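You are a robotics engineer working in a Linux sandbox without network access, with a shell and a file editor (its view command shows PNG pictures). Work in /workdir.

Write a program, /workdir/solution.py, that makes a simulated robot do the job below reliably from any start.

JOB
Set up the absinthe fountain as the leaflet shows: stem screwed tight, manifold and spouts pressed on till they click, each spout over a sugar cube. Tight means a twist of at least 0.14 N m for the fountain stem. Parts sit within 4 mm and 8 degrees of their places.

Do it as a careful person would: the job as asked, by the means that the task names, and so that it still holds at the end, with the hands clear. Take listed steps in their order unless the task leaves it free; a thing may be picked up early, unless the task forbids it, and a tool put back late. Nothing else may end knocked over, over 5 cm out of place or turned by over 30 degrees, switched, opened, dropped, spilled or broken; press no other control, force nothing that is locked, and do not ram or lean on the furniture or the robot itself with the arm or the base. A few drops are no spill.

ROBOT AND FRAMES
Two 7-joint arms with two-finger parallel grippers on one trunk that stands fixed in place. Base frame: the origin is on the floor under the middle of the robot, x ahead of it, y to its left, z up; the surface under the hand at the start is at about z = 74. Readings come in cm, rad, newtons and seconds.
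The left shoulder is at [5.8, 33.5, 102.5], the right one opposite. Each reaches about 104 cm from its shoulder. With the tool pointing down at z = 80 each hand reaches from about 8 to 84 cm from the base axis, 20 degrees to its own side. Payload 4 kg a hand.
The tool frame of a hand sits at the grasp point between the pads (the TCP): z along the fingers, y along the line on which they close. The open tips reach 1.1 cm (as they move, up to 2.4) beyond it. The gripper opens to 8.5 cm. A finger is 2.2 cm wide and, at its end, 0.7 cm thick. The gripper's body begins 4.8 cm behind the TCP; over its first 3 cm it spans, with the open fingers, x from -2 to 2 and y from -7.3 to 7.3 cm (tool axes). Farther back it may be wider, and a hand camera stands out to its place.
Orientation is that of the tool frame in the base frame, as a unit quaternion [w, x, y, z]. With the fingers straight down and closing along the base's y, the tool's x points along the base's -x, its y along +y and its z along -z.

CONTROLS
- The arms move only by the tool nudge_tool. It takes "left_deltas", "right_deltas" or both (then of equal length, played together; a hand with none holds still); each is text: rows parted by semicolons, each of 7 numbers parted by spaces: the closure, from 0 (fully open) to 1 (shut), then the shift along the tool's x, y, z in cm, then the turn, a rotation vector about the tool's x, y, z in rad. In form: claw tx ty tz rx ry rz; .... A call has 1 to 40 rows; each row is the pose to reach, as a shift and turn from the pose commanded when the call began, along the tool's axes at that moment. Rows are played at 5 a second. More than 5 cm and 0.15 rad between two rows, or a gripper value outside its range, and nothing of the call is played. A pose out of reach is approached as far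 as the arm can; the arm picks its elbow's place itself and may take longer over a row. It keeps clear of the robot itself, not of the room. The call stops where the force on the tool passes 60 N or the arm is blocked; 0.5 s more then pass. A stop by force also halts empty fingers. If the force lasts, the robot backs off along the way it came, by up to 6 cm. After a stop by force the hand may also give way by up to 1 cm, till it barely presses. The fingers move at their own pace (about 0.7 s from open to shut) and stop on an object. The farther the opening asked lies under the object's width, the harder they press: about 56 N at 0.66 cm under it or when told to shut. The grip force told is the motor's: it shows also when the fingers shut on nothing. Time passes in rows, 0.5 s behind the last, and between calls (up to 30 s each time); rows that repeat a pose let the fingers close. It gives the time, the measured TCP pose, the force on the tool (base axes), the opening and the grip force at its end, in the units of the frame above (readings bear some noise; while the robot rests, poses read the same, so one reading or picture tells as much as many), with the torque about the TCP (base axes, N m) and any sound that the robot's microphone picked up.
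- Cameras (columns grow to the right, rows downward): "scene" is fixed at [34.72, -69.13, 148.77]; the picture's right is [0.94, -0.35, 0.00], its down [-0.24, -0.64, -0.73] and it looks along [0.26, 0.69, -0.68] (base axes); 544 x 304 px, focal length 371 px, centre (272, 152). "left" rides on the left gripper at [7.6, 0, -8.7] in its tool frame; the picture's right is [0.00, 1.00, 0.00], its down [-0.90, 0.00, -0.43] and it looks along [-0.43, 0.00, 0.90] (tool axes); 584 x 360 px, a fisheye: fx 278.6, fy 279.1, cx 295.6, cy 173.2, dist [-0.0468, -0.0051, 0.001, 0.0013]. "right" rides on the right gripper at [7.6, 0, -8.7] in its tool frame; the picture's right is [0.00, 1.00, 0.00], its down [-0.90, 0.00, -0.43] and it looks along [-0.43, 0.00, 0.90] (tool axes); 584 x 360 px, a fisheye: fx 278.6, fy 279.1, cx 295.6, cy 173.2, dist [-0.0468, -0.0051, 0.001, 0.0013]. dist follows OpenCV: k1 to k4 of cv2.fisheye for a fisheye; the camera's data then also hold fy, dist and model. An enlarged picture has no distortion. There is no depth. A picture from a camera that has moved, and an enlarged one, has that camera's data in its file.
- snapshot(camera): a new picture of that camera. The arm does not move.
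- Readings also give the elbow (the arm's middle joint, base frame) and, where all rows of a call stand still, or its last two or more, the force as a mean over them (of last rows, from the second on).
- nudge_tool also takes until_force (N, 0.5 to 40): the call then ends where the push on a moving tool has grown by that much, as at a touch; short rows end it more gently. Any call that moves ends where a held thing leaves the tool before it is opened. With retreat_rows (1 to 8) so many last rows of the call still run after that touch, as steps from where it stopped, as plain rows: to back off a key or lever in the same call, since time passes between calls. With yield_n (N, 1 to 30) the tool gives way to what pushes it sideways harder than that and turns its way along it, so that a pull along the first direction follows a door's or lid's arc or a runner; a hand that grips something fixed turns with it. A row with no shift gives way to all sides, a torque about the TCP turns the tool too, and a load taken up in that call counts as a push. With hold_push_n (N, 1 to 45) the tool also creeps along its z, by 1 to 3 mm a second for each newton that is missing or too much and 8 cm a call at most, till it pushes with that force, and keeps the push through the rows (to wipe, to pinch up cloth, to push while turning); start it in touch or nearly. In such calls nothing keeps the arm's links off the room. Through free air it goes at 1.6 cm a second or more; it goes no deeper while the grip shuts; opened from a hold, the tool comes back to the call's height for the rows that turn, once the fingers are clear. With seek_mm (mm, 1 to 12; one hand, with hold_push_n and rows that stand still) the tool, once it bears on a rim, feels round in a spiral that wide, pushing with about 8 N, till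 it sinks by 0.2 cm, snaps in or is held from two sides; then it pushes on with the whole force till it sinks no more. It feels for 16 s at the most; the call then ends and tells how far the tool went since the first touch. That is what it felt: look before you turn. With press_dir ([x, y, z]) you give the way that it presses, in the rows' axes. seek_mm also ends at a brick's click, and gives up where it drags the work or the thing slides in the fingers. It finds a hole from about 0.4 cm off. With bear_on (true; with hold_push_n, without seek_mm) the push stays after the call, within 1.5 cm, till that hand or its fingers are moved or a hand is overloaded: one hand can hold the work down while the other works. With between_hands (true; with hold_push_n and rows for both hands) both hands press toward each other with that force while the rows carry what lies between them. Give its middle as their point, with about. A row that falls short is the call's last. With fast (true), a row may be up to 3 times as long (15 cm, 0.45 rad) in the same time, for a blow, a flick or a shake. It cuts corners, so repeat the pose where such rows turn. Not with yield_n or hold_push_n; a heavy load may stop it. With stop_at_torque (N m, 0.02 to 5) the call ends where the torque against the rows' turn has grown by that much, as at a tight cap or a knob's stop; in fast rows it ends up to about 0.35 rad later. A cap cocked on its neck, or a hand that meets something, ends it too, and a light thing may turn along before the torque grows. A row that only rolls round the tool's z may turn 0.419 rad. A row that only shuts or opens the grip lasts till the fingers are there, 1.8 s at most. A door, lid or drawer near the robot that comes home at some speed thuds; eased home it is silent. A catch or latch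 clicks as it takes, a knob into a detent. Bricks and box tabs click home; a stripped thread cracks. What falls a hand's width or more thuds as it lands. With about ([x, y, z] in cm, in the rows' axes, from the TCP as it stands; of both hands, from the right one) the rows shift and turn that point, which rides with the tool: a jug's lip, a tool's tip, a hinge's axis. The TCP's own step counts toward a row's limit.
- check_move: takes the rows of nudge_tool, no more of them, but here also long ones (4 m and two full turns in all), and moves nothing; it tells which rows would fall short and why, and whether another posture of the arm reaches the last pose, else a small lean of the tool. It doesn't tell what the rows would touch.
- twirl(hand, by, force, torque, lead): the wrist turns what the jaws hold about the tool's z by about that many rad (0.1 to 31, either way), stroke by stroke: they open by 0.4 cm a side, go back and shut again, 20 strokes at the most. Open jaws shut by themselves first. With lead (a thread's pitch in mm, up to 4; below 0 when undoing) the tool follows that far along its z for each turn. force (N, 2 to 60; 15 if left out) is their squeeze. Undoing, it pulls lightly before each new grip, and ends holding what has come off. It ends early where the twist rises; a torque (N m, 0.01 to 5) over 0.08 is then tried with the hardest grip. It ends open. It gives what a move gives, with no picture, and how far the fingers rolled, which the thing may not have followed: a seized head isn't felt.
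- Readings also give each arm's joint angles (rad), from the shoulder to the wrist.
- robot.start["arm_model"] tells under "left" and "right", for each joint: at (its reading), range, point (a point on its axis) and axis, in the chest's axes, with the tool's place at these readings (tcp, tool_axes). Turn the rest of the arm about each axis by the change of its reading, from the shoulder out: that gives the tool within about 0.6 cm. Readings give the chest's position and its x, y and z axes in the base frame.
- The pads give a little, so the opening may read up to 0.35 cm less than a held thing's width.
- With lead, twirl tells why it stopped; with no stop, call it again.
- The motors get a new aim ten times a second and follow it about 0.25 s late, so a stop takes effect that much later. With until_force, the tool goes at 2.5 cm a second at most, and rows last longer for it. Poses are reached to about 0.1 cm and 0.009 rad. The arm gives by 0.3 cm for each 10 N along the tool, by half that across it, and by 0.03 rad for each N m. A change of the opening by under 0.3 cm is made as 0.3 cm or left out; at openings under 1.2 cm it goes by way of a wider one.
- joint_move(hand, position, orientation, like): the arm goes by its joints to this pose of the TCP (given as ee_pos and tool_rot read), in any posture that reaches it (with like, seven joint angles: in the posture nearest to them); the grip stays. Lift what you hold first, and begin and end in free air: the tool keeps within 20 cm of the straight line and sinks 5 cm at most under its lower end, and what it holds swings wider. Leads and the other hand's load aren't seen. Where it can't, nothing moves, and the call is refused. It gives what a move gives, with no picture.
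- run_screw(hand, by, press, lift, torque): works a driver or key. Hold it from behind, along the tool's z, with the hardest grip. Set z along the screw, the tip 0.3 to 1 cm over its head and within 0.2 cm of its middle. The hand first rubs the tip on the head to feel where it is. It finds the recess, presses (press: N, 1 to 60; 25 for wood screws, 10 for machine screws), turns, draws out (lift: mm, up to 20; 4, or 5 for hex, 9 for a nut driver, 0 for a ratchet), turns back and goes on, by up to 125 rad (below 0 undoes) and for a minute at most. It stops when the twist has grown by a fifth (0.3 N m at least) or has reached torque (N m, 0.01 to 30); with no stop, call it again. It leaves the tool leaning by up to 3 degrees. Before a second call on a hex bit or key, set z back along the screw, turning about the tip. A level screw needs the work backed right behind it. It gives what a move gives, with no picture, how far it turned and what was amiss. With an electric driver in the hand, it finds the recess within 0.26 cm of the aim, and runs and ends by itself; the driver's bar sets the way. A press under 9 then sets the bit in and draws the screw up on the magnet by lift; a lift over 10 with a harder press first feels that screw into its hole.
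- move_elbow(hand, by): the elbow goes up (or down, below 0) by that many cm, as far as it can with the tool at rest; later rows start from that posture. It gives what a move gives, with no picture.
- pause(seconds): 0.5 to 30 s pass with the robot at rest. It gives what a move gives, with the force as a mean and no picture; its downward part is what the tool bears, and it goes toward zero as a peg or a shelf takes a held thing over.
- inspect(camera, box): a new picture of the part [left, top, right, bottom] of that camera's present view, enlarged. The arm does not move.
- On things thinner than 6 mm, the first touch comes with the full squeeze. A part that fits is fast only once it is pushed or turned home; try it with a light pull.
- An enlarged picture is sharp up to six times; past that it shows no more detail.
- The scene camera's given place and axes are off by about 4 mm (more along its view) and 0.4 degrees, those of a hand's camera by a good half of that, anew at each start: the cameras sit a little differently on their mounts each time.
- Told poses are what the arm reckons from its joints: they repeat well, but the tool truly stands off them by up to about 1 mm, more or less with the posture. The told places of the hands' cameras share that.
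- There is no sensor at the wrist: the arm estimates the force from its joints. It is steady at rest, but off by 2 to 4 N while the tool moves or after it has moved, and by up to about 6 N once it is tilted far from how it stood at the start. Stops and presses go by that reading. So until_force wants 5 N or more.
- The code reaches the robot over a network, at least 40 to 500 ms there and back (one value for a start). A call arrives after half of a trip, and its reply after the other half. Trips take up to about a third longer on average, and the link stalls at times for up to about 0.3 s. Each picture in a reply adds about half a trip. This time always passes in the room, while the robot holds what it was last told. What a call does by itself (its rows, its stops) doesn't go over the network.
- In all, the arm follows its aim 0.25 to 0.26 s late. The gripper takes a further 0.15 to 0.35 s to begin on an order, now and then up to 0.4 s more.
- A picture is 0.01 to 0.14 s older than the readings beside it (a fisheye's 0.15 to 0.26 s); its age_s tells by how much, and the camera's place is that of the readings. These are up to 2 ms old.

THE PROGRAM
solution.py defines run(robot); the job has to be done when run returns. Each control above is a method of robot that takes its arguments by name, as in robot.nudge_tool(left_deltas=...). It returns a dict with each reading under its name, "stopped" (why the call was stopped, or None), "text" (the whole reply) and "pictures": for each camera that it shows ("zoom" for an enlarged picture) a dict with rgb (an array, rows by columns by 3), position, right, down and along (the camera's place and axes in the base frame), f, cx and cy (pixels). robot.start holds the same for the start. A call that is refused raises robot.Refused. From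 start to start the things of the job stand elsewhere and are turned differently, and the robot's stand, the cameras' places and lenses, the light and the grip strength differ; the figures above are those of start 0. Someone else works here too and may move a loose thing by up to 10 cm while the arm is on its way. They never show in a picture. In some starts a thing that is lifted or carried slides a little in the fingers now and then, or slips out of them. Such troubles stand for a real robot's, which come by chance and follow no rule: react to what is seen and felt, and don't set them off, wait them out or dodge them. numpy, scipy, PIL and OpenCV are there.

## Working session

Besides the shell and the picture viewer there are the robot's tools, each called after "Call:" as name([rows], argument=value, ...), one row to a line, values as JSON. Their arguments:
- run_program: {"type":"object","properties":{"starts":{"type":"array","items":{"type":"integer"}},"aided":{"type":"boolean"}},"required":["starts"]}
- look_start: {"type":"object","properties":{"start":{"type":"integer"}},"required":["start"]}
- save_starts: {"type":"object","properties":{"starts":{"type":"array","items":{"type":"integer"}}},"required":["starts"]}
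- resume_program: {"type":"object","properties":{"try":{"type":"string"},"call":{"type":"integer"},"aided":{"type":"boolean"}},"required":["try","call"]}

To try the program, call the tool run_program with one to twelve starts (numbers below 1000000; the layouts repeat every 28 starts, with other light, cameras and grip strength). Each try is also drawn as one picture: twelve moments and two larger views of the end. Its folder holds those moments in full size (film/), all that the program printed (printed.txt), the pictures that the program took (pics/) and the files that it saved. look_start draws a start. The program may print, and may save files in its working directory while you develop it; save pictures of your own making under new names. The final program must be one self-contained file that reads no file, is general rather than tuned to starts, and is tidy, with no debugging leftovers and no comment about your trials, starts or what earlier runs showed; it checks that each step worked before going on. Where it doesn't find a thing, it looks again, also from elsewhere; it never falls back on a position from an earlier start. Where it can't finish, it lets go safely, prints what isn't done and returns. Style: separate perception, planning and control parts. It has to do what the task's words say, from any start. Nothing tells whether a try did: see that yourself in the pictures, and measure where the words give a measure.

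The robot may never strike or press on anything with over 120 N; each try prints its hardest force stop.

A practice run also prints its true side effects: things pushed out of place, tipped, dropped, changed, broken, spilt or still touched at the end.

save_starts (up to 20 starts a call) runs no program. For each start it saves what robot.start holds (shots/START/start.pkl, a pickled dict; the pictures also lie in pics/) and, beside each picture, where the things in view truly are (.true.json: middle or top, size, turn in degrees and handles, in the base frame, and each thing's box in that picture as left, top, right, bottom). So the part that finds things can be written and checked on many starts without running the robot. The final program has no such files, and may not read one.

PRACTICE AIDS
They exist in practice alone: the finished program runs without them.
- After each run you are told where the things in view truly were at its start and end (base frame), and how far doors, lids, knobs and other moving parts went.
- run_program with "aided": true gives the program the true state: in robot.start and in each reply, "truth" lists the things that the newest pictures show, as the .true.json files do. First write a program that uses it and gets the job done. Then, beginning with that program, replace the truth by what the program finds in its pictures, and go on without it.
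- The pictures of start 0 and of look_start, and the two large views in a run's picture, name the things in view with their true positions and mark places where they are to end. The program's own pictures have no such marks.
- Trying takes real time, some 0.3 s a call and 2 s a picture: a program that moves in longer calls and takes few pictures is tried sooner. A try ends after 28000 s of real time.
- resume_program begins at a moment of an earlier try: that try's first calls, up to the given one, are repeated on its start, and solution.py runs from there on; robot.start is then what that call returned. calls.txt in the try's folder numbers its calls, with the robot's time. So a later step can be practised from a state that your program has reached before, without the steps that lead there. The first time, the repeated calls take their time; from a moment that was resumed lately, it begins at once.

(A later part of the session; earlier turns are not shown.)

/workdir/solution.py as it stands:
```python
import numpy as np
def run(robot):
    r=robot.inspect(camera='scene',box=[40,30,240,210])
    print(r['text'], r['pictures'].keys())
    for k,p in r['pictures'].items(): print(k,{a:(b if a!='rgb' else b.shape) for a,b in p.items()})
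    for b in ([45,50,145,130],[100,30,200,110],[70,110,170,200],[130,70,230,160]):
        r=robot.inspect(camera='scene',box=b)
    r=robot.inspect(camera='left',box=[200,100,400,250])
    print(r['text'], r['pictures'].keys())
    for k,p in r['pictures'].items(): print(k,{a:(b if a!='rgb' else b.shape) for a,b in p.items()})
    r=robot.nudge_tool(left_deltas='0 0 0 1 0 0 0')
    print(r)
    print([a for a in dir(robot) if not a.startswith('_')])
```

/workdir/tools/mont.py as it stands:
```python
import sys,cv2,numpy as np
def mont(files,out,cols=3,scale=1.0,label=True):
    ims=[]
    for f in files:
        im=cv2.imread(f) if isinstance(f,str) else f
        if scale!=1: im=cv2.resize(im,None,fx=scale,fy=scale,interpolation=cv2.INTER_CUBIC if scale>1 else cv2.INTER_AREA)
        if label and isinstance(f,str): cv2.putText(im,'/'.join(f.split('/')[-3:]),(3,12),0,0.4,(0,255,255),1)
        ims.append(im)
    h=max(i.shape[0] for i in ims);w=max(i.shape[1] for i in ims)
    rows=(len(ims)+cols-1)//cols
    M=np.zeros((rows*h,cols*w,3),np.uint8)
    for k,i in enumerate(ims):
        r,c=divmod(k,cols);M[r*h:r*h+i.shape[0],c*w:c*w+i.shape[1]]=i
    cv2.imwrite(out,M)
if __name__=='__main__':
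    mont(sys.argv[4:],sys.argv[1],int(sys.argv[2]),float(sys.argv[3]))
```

```bash
cd /workdir; mkdir -p dev; cat > dev/base.py <<'E'
import numpy as np, cv2, time, pickle
from scipy.spatial.transform import Rotation as Rot
np.set_printoptions(precision=3,suppress=True,linewidth=200)
def q2R(q): return Rot.from_quat([q[1],q[2],q[3],q[0]]).as_matrix()
def R2q(R):
    q=Rot.from_matrix(R).as_quat(); return [float(q[3]),float(q[0]),float(q[1]),float(q[2])]
def Rz(a): return Rot.from_rotvec([0,0,a]).as_matrix()
def Ry(a): return Rot.from_rotvec([0,a,0]).as_matrix()
def Rx(a): return Rot.from_rotvec([a,0,0]).as_matrix()
DOWN=np.diag([-1.,1,-1])
CAM=np.array([7.6,0,-8.7])
class Arm:
    def __init__(s,robot,name,shared):
        s.robot=robot;s.name=name;s.sh=shared;s.claw=0.0
    def rd(s,k): return s.sh['r'][s.name+'_'+k]
    @property
    def p(s): return np.array(s.rd('ee_pos'),float)
    @property
    def R(s): return q2R(s.rd('tool_rot'))
    @property
    def F(s): return np.array(s.rd('contact_force'),float)
    @property
    def T(s): return np.array(s.rd('wrist_torque'),float)
    @property
    def gap(s): return s.rd('finger_gap')
    def upd(s,r):
        s.sh['r']={**s.sh['r'],**r};s.sh['last']=r;return r
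    def log(s,tag,r):
        extra=[l for l in r['text'].split('\n') if not l.startswith(('t:','left_','right_','chest','left joints','right joints'))]
        print(f"[{r.get('t')}] {s.name} {tag} p={s.p} rv={Rot.from_matrix(s.R@DOWN.T).as_rotvec()} F={s.F} T={s.T} gap={s.gap} gf={s.rd('gripper_force')} q={s.rd('joint angles')} stop={r['stopped']} {extra or ''}")
    def rows(s,p,R,claw,step=4.0,rstep=0.13):
        p0,R0=s.p,s.R
        d=R0.T@(np.array(p)-p0); rv=Rot.from_matrix(R0.T@R).as_rotvec()
        n=max(1,int(np.ceil(np.linalg.norm(d)/step)),int(np.ceil(np.linalg.norm(rv)/rstep)))
        return [[claw,*(d*k/n),*(rv*k/n)] for k in range(1,n+1)]
    def send(s,rows,tag='',**kw):
        txt='; '.join(' '.join(f'{v:.4f}' for v in r) for r in rows)
        r=s.upd(s.robot.nudge_tool(**{s.name+'_deltas':txt},**kw)); s.log(tag,r); return r
    def move(s,p=None,R=None,claw=None,step=4.0,rstep=0.13,hold=0,tag='move',**kw):
        if claw is not None: s.claw=claw
        p=s.p if p is None else p; R=s.R if R is None else R
        while True:
            rows=s.rows(p,R,s.claw,step,rstep)
            if len(rows)+hold<=40: return s.send(rows+rows[-1:]*hold,tag,**kw)
            r=s.send(rows[:min(40,len(rows)-1)],tag,**kw)
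            if r['stopped']: return r
    def grip(s,gap):
        s.claw=float(np.clip(1-gap/8.5,0,1)); return s.send([[s.claw,0,0,0,0,0,0]],'grip')
    def snap(s): return s.robot.snapshot(camera=s.name)['pictures'][s.name]
    def zoom(s,box): return s.robot.inspect(camera=s.name,box=[int(v) for v in box])['pictures']['zoom']
    def look(s,target,dist,yaw=0,elev=np.pi/2):
        # camera at dist from target, looking along azimuth yaw, pitched down by elev
        R=Rz(yaw)@Ry(-(np.pi/2-elev)+0.4462)@DOWN
        al=R@np.array([-0.4315,0,0.9021])
        return s.move(np.array(target)-al*dist-R@CAM,R)
def arms(robot):
    sh={'r':dict(robot.start)}
    return Arm(robot,'left',sh),Arm(robot,'right',sh)
def things(r,name): return [t for t in r['truth'] if t['name']==name]
E
cat > dev/p1.py <<'E'
def run(robot):
    L,R=arms(robot)
    L.look([88,10,86],36,0,0.75)
    L.snap()
    L.zoom([150,40,450,340])
    for x in (170,250,330):
        for y in (70,150,220):
            L.zoom([x,y,x+110,y+90])
E
cat dev/base.py dev/p1.py > solution.py
```

```text
(no output)
```

Call:
run_program(starts=[8])

```text
start 8: the program ran to its end; ended at 4 s after 12 calls; force stops 0; side effects: none; picture: runs/003_start8/film.png
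truly, at the start (base frame, cm): fountain base middle [43.6, 13.1, 75.5], turned 15.0 degrees; absinthe glass middle [66.3, 23.8, 78.4], turned -168.0 degrees; sugar grille middle [65.6, 9.2, 74.8], turned -146.0 degrees; sugar cube middle [68.4, -15.2, 76.8], turned -80.0 degrees; absinthe glass middle [59.4, 40.4, 78.4], turned 69.0 degrees; sugar grille middle [43.4, 29.9, 74.8], turned 134.0 degrees; sugar cube middle [69.5, -18.9, 76.8], turned -66.0 degrees; drip spout middle [52.6, -36.2, 74.7], turned -55.0 degrees; drip spout middle [52.9, -24.4, 74.7], turned -21.0 degrees; rubber seal middle [54.6, -12.9, 75.5], turned -85.0 degrees; water globe middle [81.9, -29.3, 79.5], turned -152.0 degrees; fountain lid middle [40.8, -19.7, 76.0], turned 67.0 degrees; fountain stem middle [58.8, -1.3, 75.6], turned -151.0 degrees; manifold middle [41.8, -6.1, 76.5], turned 146.0 degrees; spout block middle [67.8, -17.4, 75.0], turned -73.0 degrees
truly, at the end (base frame, cm): fountain base middle [43.6, 13.1, 75.5], turned 15.0 degrees; absinthe glass middle [66.3, 23.8, 78.4], turned -168.0 degrees; sugar grille middle [65.6, 9.2, 74.8], turned -146.0 degrees; sugar cube middle [68.4, -15.2, 76.8], turned -80.0 degrees; absinthe glass middle [59.4, 40.4, 78.4], turned 69.0 degrees; sugar grille middle [43.4, 29.9, 74.8], turned 134.0 degrees; sugar cube middle [69.5, -18.9, 76.8], turned -66.0 degrees; drip spout middle [52.6, -36.2, 74.7], turned -55.0 degrees; drip spout middle [52.9, -24.4, 74.7], turned -21.0 degrees; rubber seal middle [54.6, -12.9, 75.5], turned -85.0 degrees; water globe middle [81.9, -29.3, 79.5], turned -152.0 degrees; fountain lid middle [40.8, -19.7, 76.0], turned 67.0 degrees; fountain stem middle [58.8, -1.3, 75.6], turned -151.0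 degrees; manifold middle [41.8, -6.1, 76.5], turned 146.0 degrees; fountain leaflet middle [85.6, 4.7, 87.3], turned -92.0 degrees; spout block middle [67.8, -17.4, 75.0], turned -73.0 degrees
[2.0] left move p=[ 71.95   9.95 105.27] rv=[ 0.    -0.37   0.004] F=[ 1.5 -1.9 -0.7] T=[-0.06  0.11 -0.13] gap=8.53 gf=0.1 q=[0.171, 0.801, -0.639, 0.815, 0.663, 1.33, 2.498] stop=None
```

```bash
cd /workdir; ls runs/003_start8/pics/*.png; python3 tools/mont.py tmp/m.png 2 1.3 runs/003_start8/pics/00[12]_*.png
```

```text
runs/003_start8/pics/000_left.png
runs/003_start8/pics/000_right.png
runs/003_start8/pics/000_scene.png
runs/003_start8/pics/002_left.png
runs/003_start8/pics/003_zoom.png
runs/003_start8/pics/004_zoom.png
runs/003_start8/pics/005_zoom.png
runs/003_start8/pics/006_zoom.png
runs/003_start8/pics/007_zoom.png
runs/003_start8/pics/008_zoom.png
runs/003_start8/pics/009_zoom.png
runs/003_start8/pics/010_zoom.png
runs/003_start8/pics/011_zoom.png
runs/003_start8/pics/012_zoom.png
```

View /workdir/tmp/m.png

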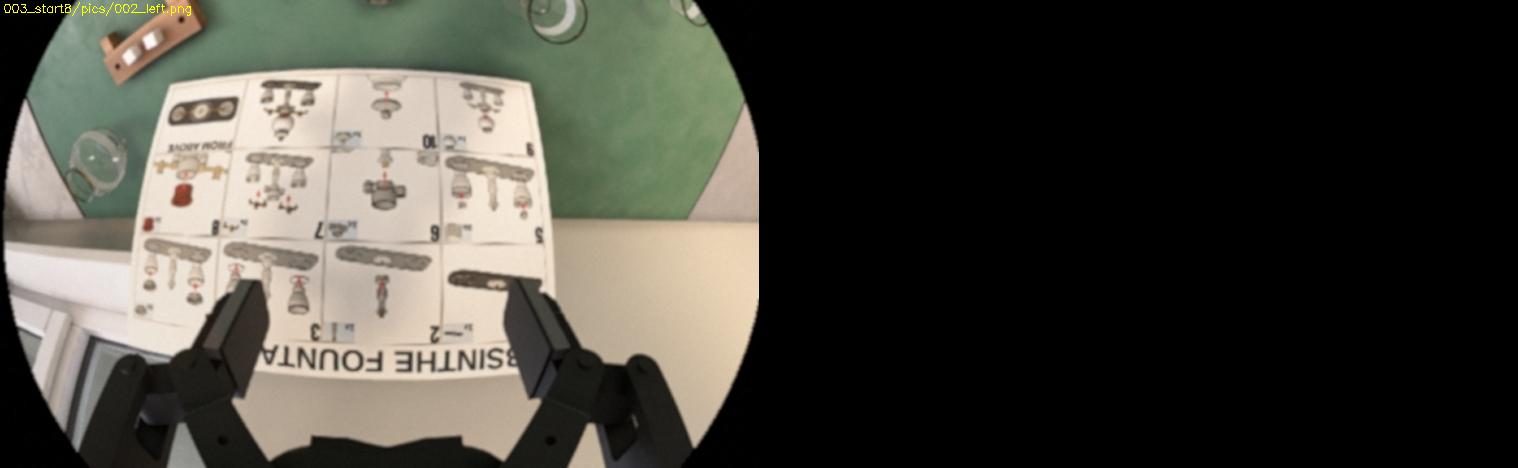

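```bash
cd /workdir; python3 - <<'E'
import sys;sys.path.insert(0,'tools')
from mont import mont
import cv2
ims=[cv2.imread(f'runs/003_start8/pics/{i:03d}_zoom.png')[::-1,::-1].copy() for i in (12,9,6,11,8,5,10,7,4)]
mont(ims,'tmp/m.png',3,1)
mont([f'runs/002_start8/pics/{i:03d}_zoom.png' for i in (2,3,4,5)],'tmp/m2.png',2,1.5)
E
```

```text
(no output)
```

View /workdir/tmp/m.png

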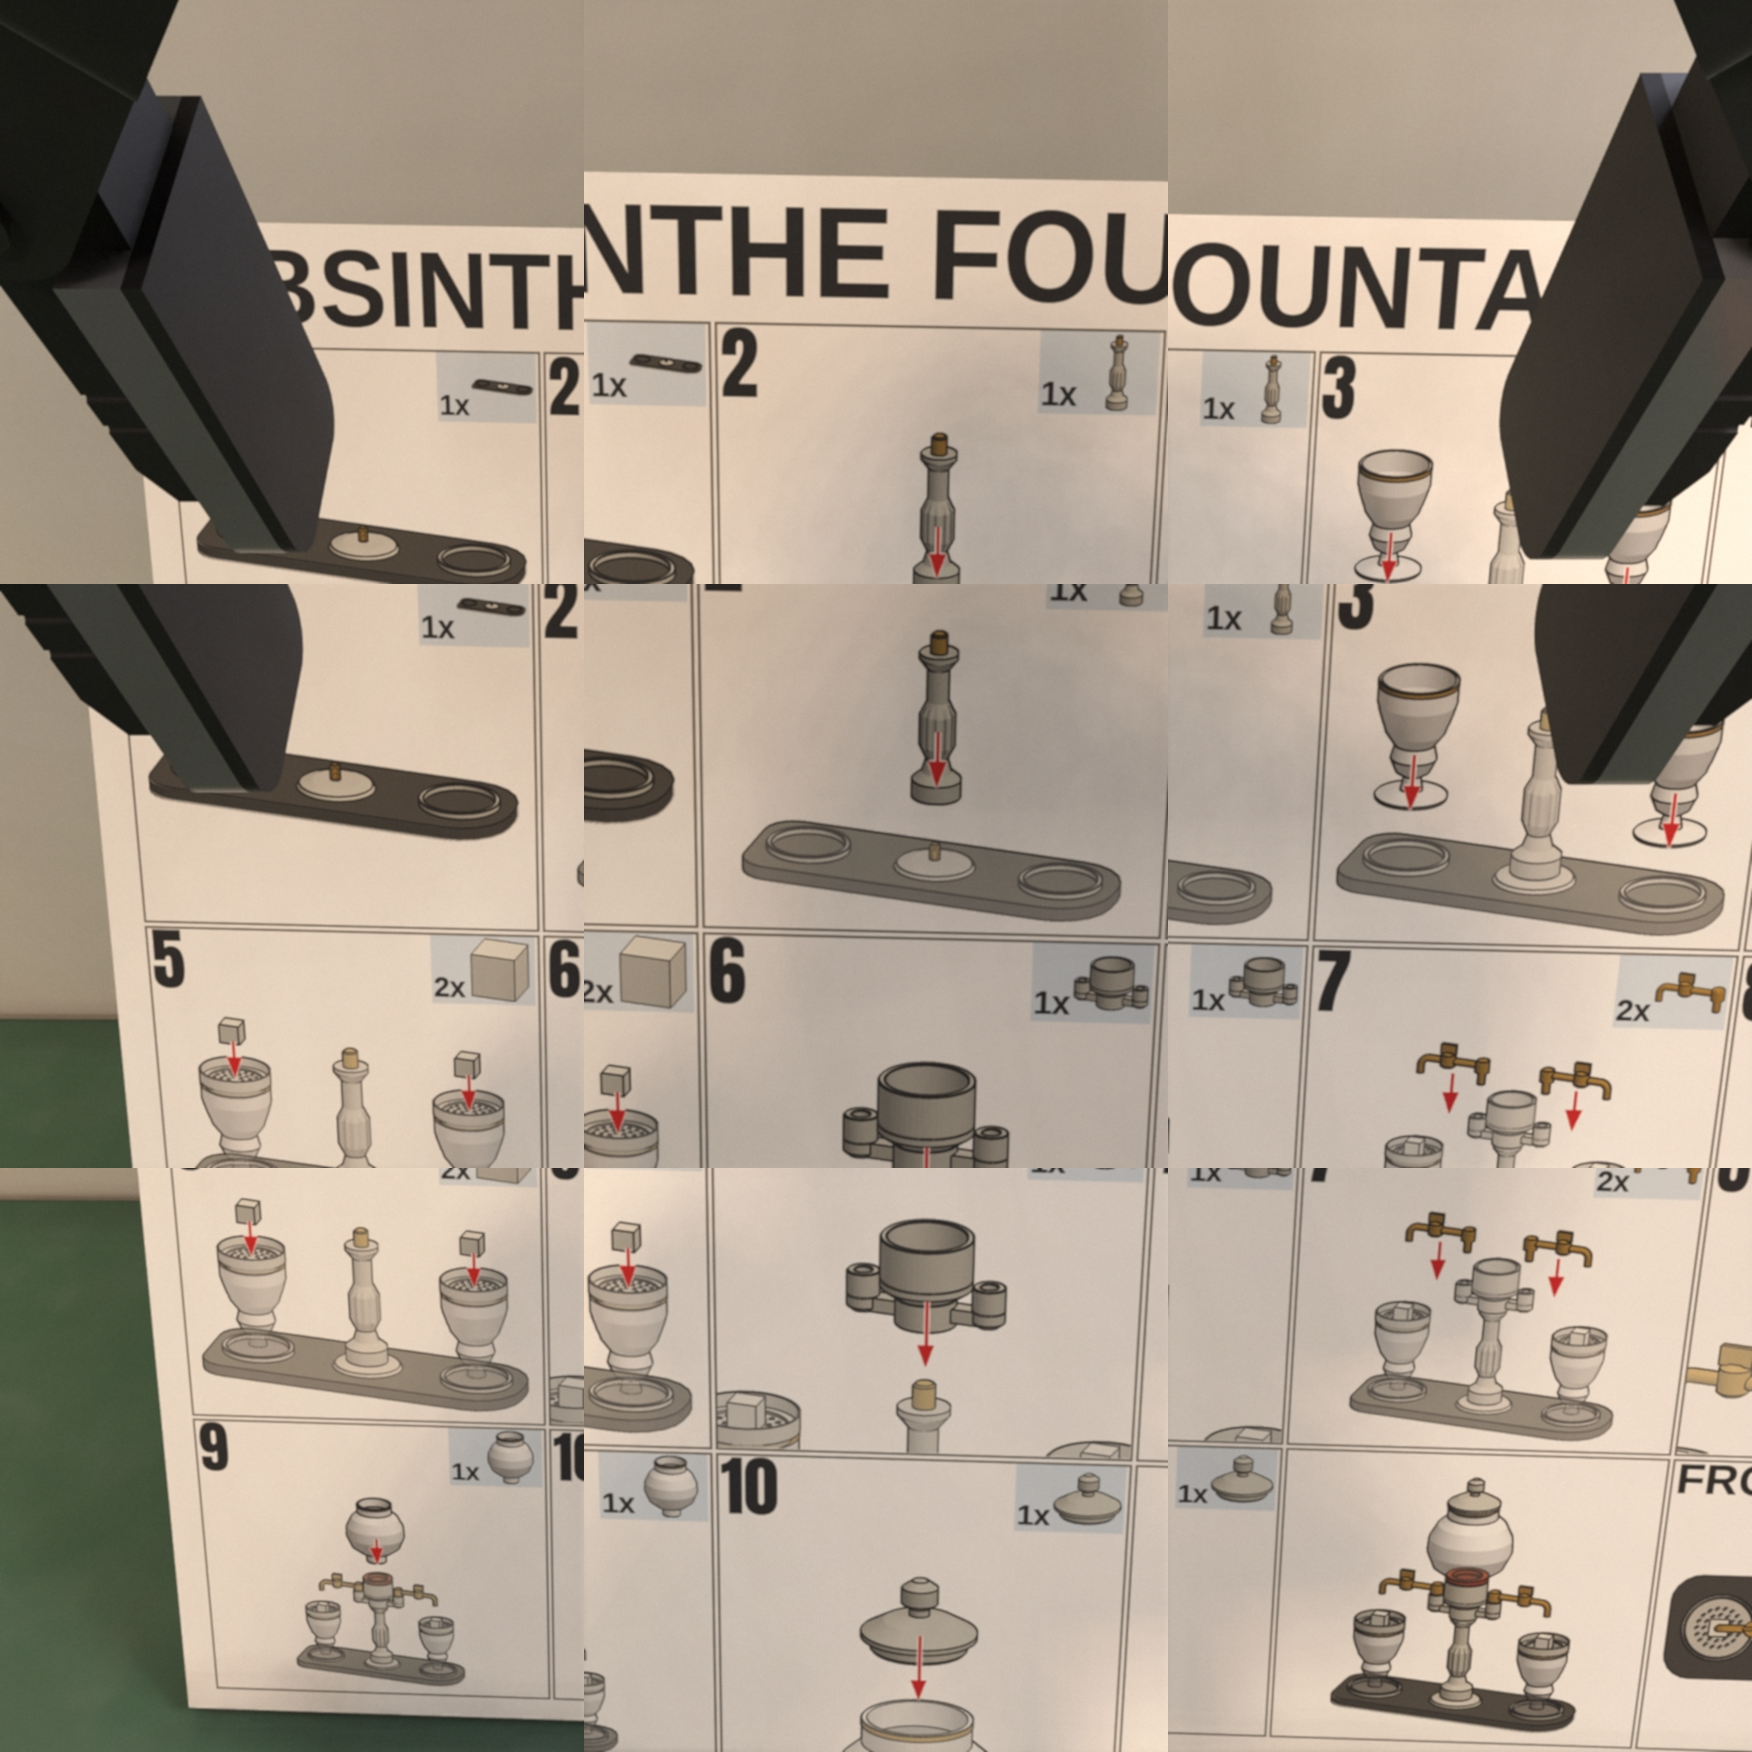

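View /workdir/tmp/m2.png

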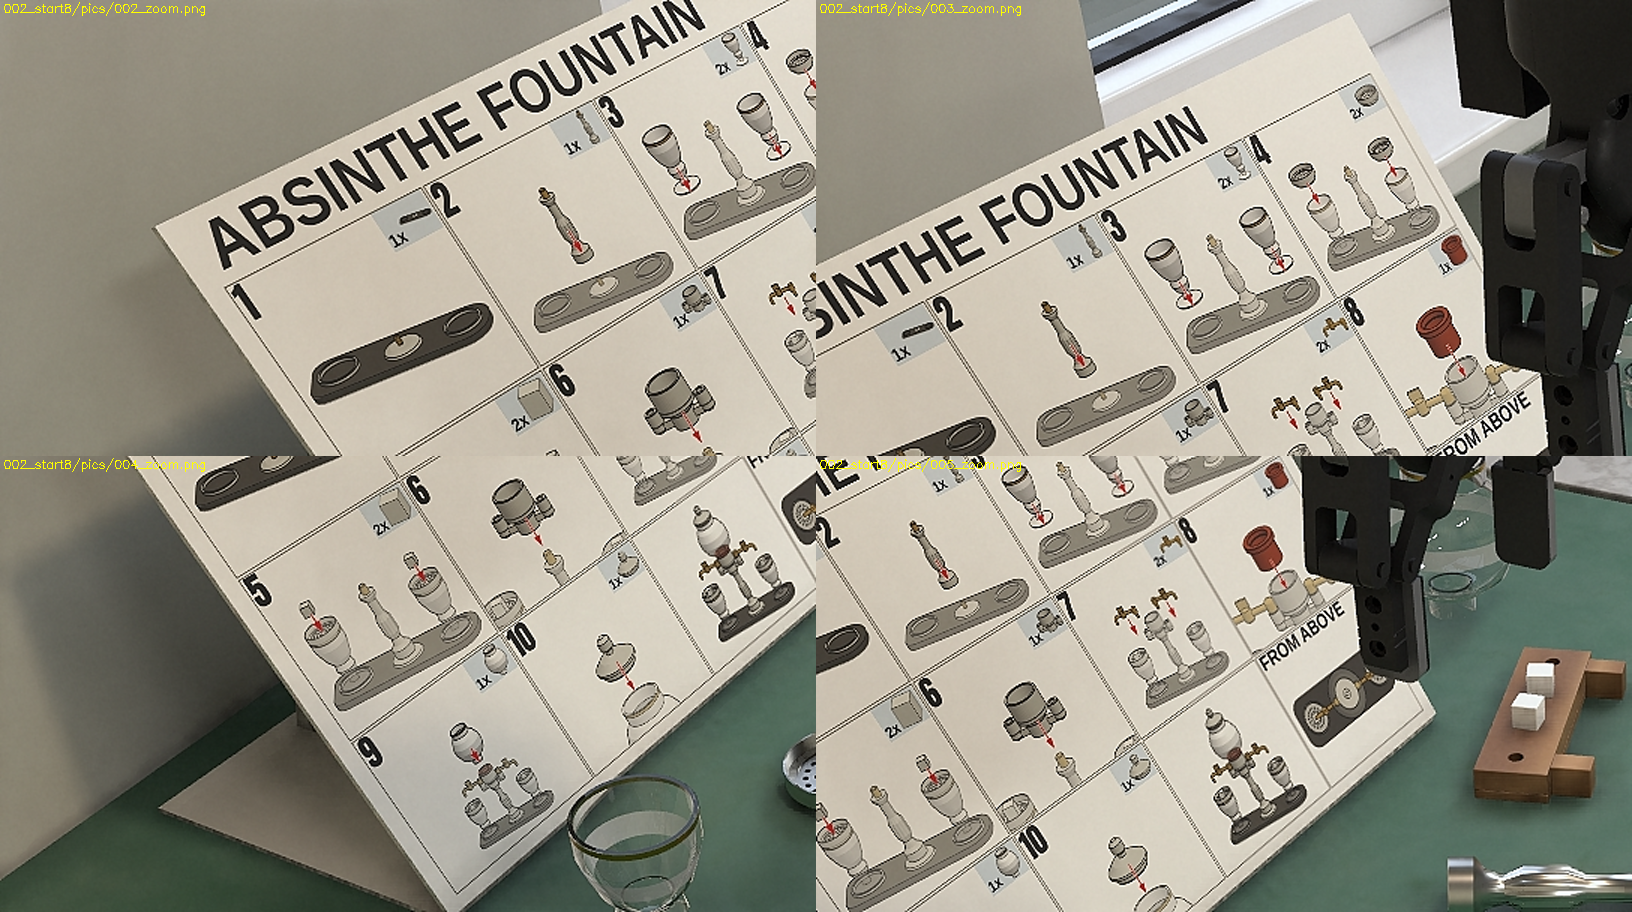

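```bash
cd /workdir; cat >> dev/base.py <<'E'
def project(pic,P):
    P=np.asarray(P,float); d=P-pic['position']
    x,y,z=d@pic['right'],d@pic['down'],d@pic['along']
    if pic.get('model')=='fisheye':
        r=np.hypot(x,y)+1e-12; th=np.arctan2(r,z); k=pic['dist']
        td=th*(1+k[0]*th**2+k[1]*th**4+k[2]*th**6+k[3]*th**8)
        return np.stack([pic['cx']+pic['f']*td*x/r,pic['cy']+pic['fy']*td*y/r],-1)
    return np.stack([pic['cx']+pic['f']*x/z,pic['cy']+pic['f']*y/z],-1)
def alltruth(robot,L,R):
    T=list(robot.start['truth'])
    return T
def zoom_on(A,P,rad,pic=None):
    pic=pic or A.snap()
    c=project(pic,P); d=np.linalg.norm(np.array(P)-pic['position']); h=max(20,rad/d*280)
    return A.zoom([max(0,c[0]-h),max(0,c[1]-h),min(583,c[0]+h),min(359,c[1]+h)])
E
cat > dev/p2.py <<'E'
def run(robot):
    L,R=arms(robot)
    T=robot.start['truth']
    seen=set()
    for t in T:
        if t['name'] in seen: continue
        seen.add(t['name'])
        c=np.array(t['centre']); A=L if c[1]>0 else R
        rad=max(t['size'])*0.65
        if t['name']=='sugar cube': rad=2.5
        print(t)
        for dist,elev,yaw in ((28,np.pi/2,0),(26,1.0,0),(30,0.55,0)):
            if elev<0.6 and c[0]<50: yaw=-1.2 if A is L else 1.2
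            if elev>1.5 and c[0]>75: dist=26
            A.move(A.p+[0,0,max(0,100-A.p[2])])
            A.look(c,dist,yaw,elev)
            zoom_on(A,c,rad)
        A.move(A.p+[0,0,max(0,105-A.p[2])])
        A.move([45,30 if A is L else -30,105],DOWN)
E
cat dev/base.py dev/p2.py > solution.py
```

```text
(no output)
```

Call:
run_program(starts=[1], aided=true)

```text
start 1: the program ran to its end; ended at 221 s after 154 calls; force stops 0; side effects: none; picture: runs/004_start1/film.png
truly, at the start (base frame, cm): fountain base middle [54.4, 7.0, 75.5], turned -76.0 degrees; absinthe glass middle [68.9, 43.5, 78.4], turned -64.0 degrees; sugar grille middle [55.7, 35.8, 74.8], turned 144.0 degrees; sugar cube middle [70.8, -9.7, 76.8], turned -106.0 degrees; absinthe glass middle [37.0, 18.7, 78.4], turned -70.0 degrees; sugar grille middle [45.5, 33.2, 74.8], turned 100.0 degrees; sugar cube middle [70.2, -13.4, 76.8], turned -92.0 degrees; drip spout middle [38.1, -36.7, 74.7], turned -89.0 degrees; drip spout middle [79.6, -25.5, 74.7], turned -63.0 degrees; rubber seal middle [40.0, -8.8, 75.5], turned 74.0 degrees; water globe middle [62.1, -43.1, 79.5], turned 165.0 degrees; fountain lid middle [56.0, -24.5, 76.0], turned 48.0 degrees; fountain stem middle [70.6, 16.4, 75.6], turned -92.0 degrees; manifold middle [45.5, -23.3, 76.5], turned -95.0 degrees; spout block middle [69.3, -11.4, 75.0], turned -99.0 degrees
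truly, at the end (base frame, cm): fountain base middle [54.4, 7.0, 75.5], turned -76.0 degrees; absinthe glass middle [68.9, 43.5, 78.4], turned -64.0 degrees; sugar grille middle [55.7, 35.8, 74.8], turned 144.0 degrees; sugar cube middle [70.8, -9.7, 76.8], turned -106.0 degrees; absinthe glass middle [37.0, 18.7, 78.4], turned -70.0 degrees; sugar grille middle [45.5, 33.2, 74.8], turned 100.0 degrees; sugar cube middle [70.2, -13.4, 76.8], turned -92.0 degrees; drip spout middle [38.1, -36.7, 74.7], turned -89.0 degrees; drip spout middle [79.6, -25.5, 74.7], turned -63.0 degrees; rubber seal middle [40.0, -8.8, 75.5], turned 74.0 degrees; water globe middle [62.1, -43.1, 79.5], turned 165.0 degrees; fountain lid middle [56.0, -24.5, 76.0], turned 48.0 degrees; fountain stem middle [70.6, 16.4, 75.6], turned -92.0 degrees; manifold middle [45.5, -23.3, 76.5], turned -95.0 degrees; spout block middle [69.3, -11.4, 75.0], turned -99.0 degrees
9, 3.063] stop=None ['right hand out of reach, approached as far as the arm can: row 10 (row 10: joint 6, 7 at its end (1 is at the shoulder); short by 1.1 cm and 0.087 rad)']
[196.6] right move p=[ 40.28 -35.82 105.06] rv=[ 0.322 -0.476  1.093] F=[-1.  -0.4  0.1] T=[ 0.14 -0.16 -0.09] gap=8.5 gf=0.0 q=[-0.986, 1.478, -2.588, 1.88, 1.03, 1.92, 3.056] stop=None 
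[199.5] right move p=[ 45.   -30.08 105.  ] rv=[-0.002 -0.004  0.   ] F=[-1.7 -1.   0.9] T=[-0.09 -0.43  0.07] gap=8.5 gf=0.0 q=[-0.761, 0.876, -1.819, 1.588, 0.86, 1.749, 2.157] stop=None 
{'name': 'spout block', 'centre': [69.3, -11.4, 75.0], 'size': [15.0, 6.8, 2.0], 'yaw': -99.0, 'tilt': 0, 'foot_top_z': [74.0, 76.0]}
[200.6] right move p=[ 44.99 -30.1  104.99] rv=[ 0.    -0.006  0.002] F=[-1.5 -1.2  0.6] T=[-0.04 -0.41  0.04] gap=8.5 gf=0.1 q=[-0.764, 0.876, -1.822, 1.59, 0.862, 1.747, 2.159] stop=None 
[204.0] right move p=[ 63.73 -17.29  96.  ] rv=[0.002 0.305 0.002] F=[-1.4  0.6  2.1] T=[-0.22 -0.53  0.13] gap=8.5 gf=0.1 q=[0.127, 1.182, -0.915, 0.298, 0.721, 2.049, 2.733] stop=None ['right hand out of reach, approached as far as the arm can: row 7 (row 7: joint 6 at its end (1 is at the shoulder); short by 3.3 cm and 0.052 rad)']
[207.9] right move p=[ 63.54 -17.39  97.91] rv=[0.006 0.299 0.   ] F=[-1.5 -0.6  1. ] T=[ 0.01 -0.24  0.07] gap=8.5 gf=0.0 q=[0.215, 1.114, -0.103, 0.258, 0.007, 2.061, 2.871] stop=None ['right hand out of reach, approached as far as the arm can: row 1 (row 1: joint 6 at its end (1 is at the shoulder); short by 2.1 cm and 0.0 rad)']
[210.7] right move p=[ 63.97 -11.43  89.01] rv=[ 0.    -0.122 -0.002] F=[-1.2  1.3  2.7] T=[-0.17 -0.22  0.05] gap=8.5 gf=0.1 q=[0.223, 0.805, -0.311, 1.199, 0.312, 1.068, 2.573] stop=None 
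[213.3] right move p=[ 63.88 -11.37 100.1 ] rv=[ 0.002 -0.122 -0.002] F=[ 1.  -0.7  0.1] T=[-0.01 -0.03  0.04] gap=8.5 gf=0.1 q=[0.227, 0.726, -0.344, 0.988, 0.286, 1.354, 2.618] stop=None 
[215.7] right move p=[ 54.94 -11.44  87.4 ] rv=[-0.002 -0.578  0.   ] F=[-1.1 -0.4  1. ] T=[ 0.   -0.14  0.33] gap=8.5 gf=0.1 q=[0.717, 0.513, 0.175, 2.023, 1.087, 0.253, 1.538] stop=None 
[218.7] right move p=[ 54.86 -11.43 105.04] rv=[-0.002 -0.576  0.   ] F=[-0.6 -2.   0.9] T=[-0.01 -0.09  0.14] gap=8.5 gf=0.1 q=[0.394, 0.248, -0.246, 1.733, 0.571, 0.763, 2.183] stop=None 
[220.8] right move p=[ 45.09 -29.96 105.06] rv=[ 0.    -0.006  0.002] F=[-0.1  0.2  1.4] T=[ 0.03 -0.01  0.03] gap=8.5 gf=0.0 q=[-0.112, 0.215, -0.234, 1.607, 0.052, 1.318, 3.014] stop=None
```

```bash
cd /workdir; grep name runs/004_start1/printed.txt | cut -c1-40; Z=(runs/004_start1/pics/*zoom.png); echo ${#Z[@]}; python3 tools/mont.py tmp/m.png 3 1 ${Z[@]:0:9};  python3 tools/mont.py tmp/m2.png 3 1 ${Z[@]:9:9};  python3 tools/mont.py tmp/m3.png 3 1 ${Z[@]:18:9}; python3 tools/mont.py tmp/m4.png 3 1 ${Z[@]:27:9}
```

```text
{'name': 'fountain base', 'centre': [54.
{'name': 'absinthe glass', 'centre': [68
{'name': 'sugar grille', 'centre': [55.7
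{'name': 'sugar cube', 'centre': [70.8, 
{'name': 'drip spout', 'centre': [38.1, 
{'name': 'rubber seal', 'centre': [40.0,
{'name': 'water globe', 'centre': [62.1,
{'name': 'fountain lid', 'centre': [56.0
{'name': 'fountain stem', 'centre': [70.
{'name': 'manifold', 'centre': [45.5, -2
{'name': 'spout block', 'centre': [69.3,
33
```

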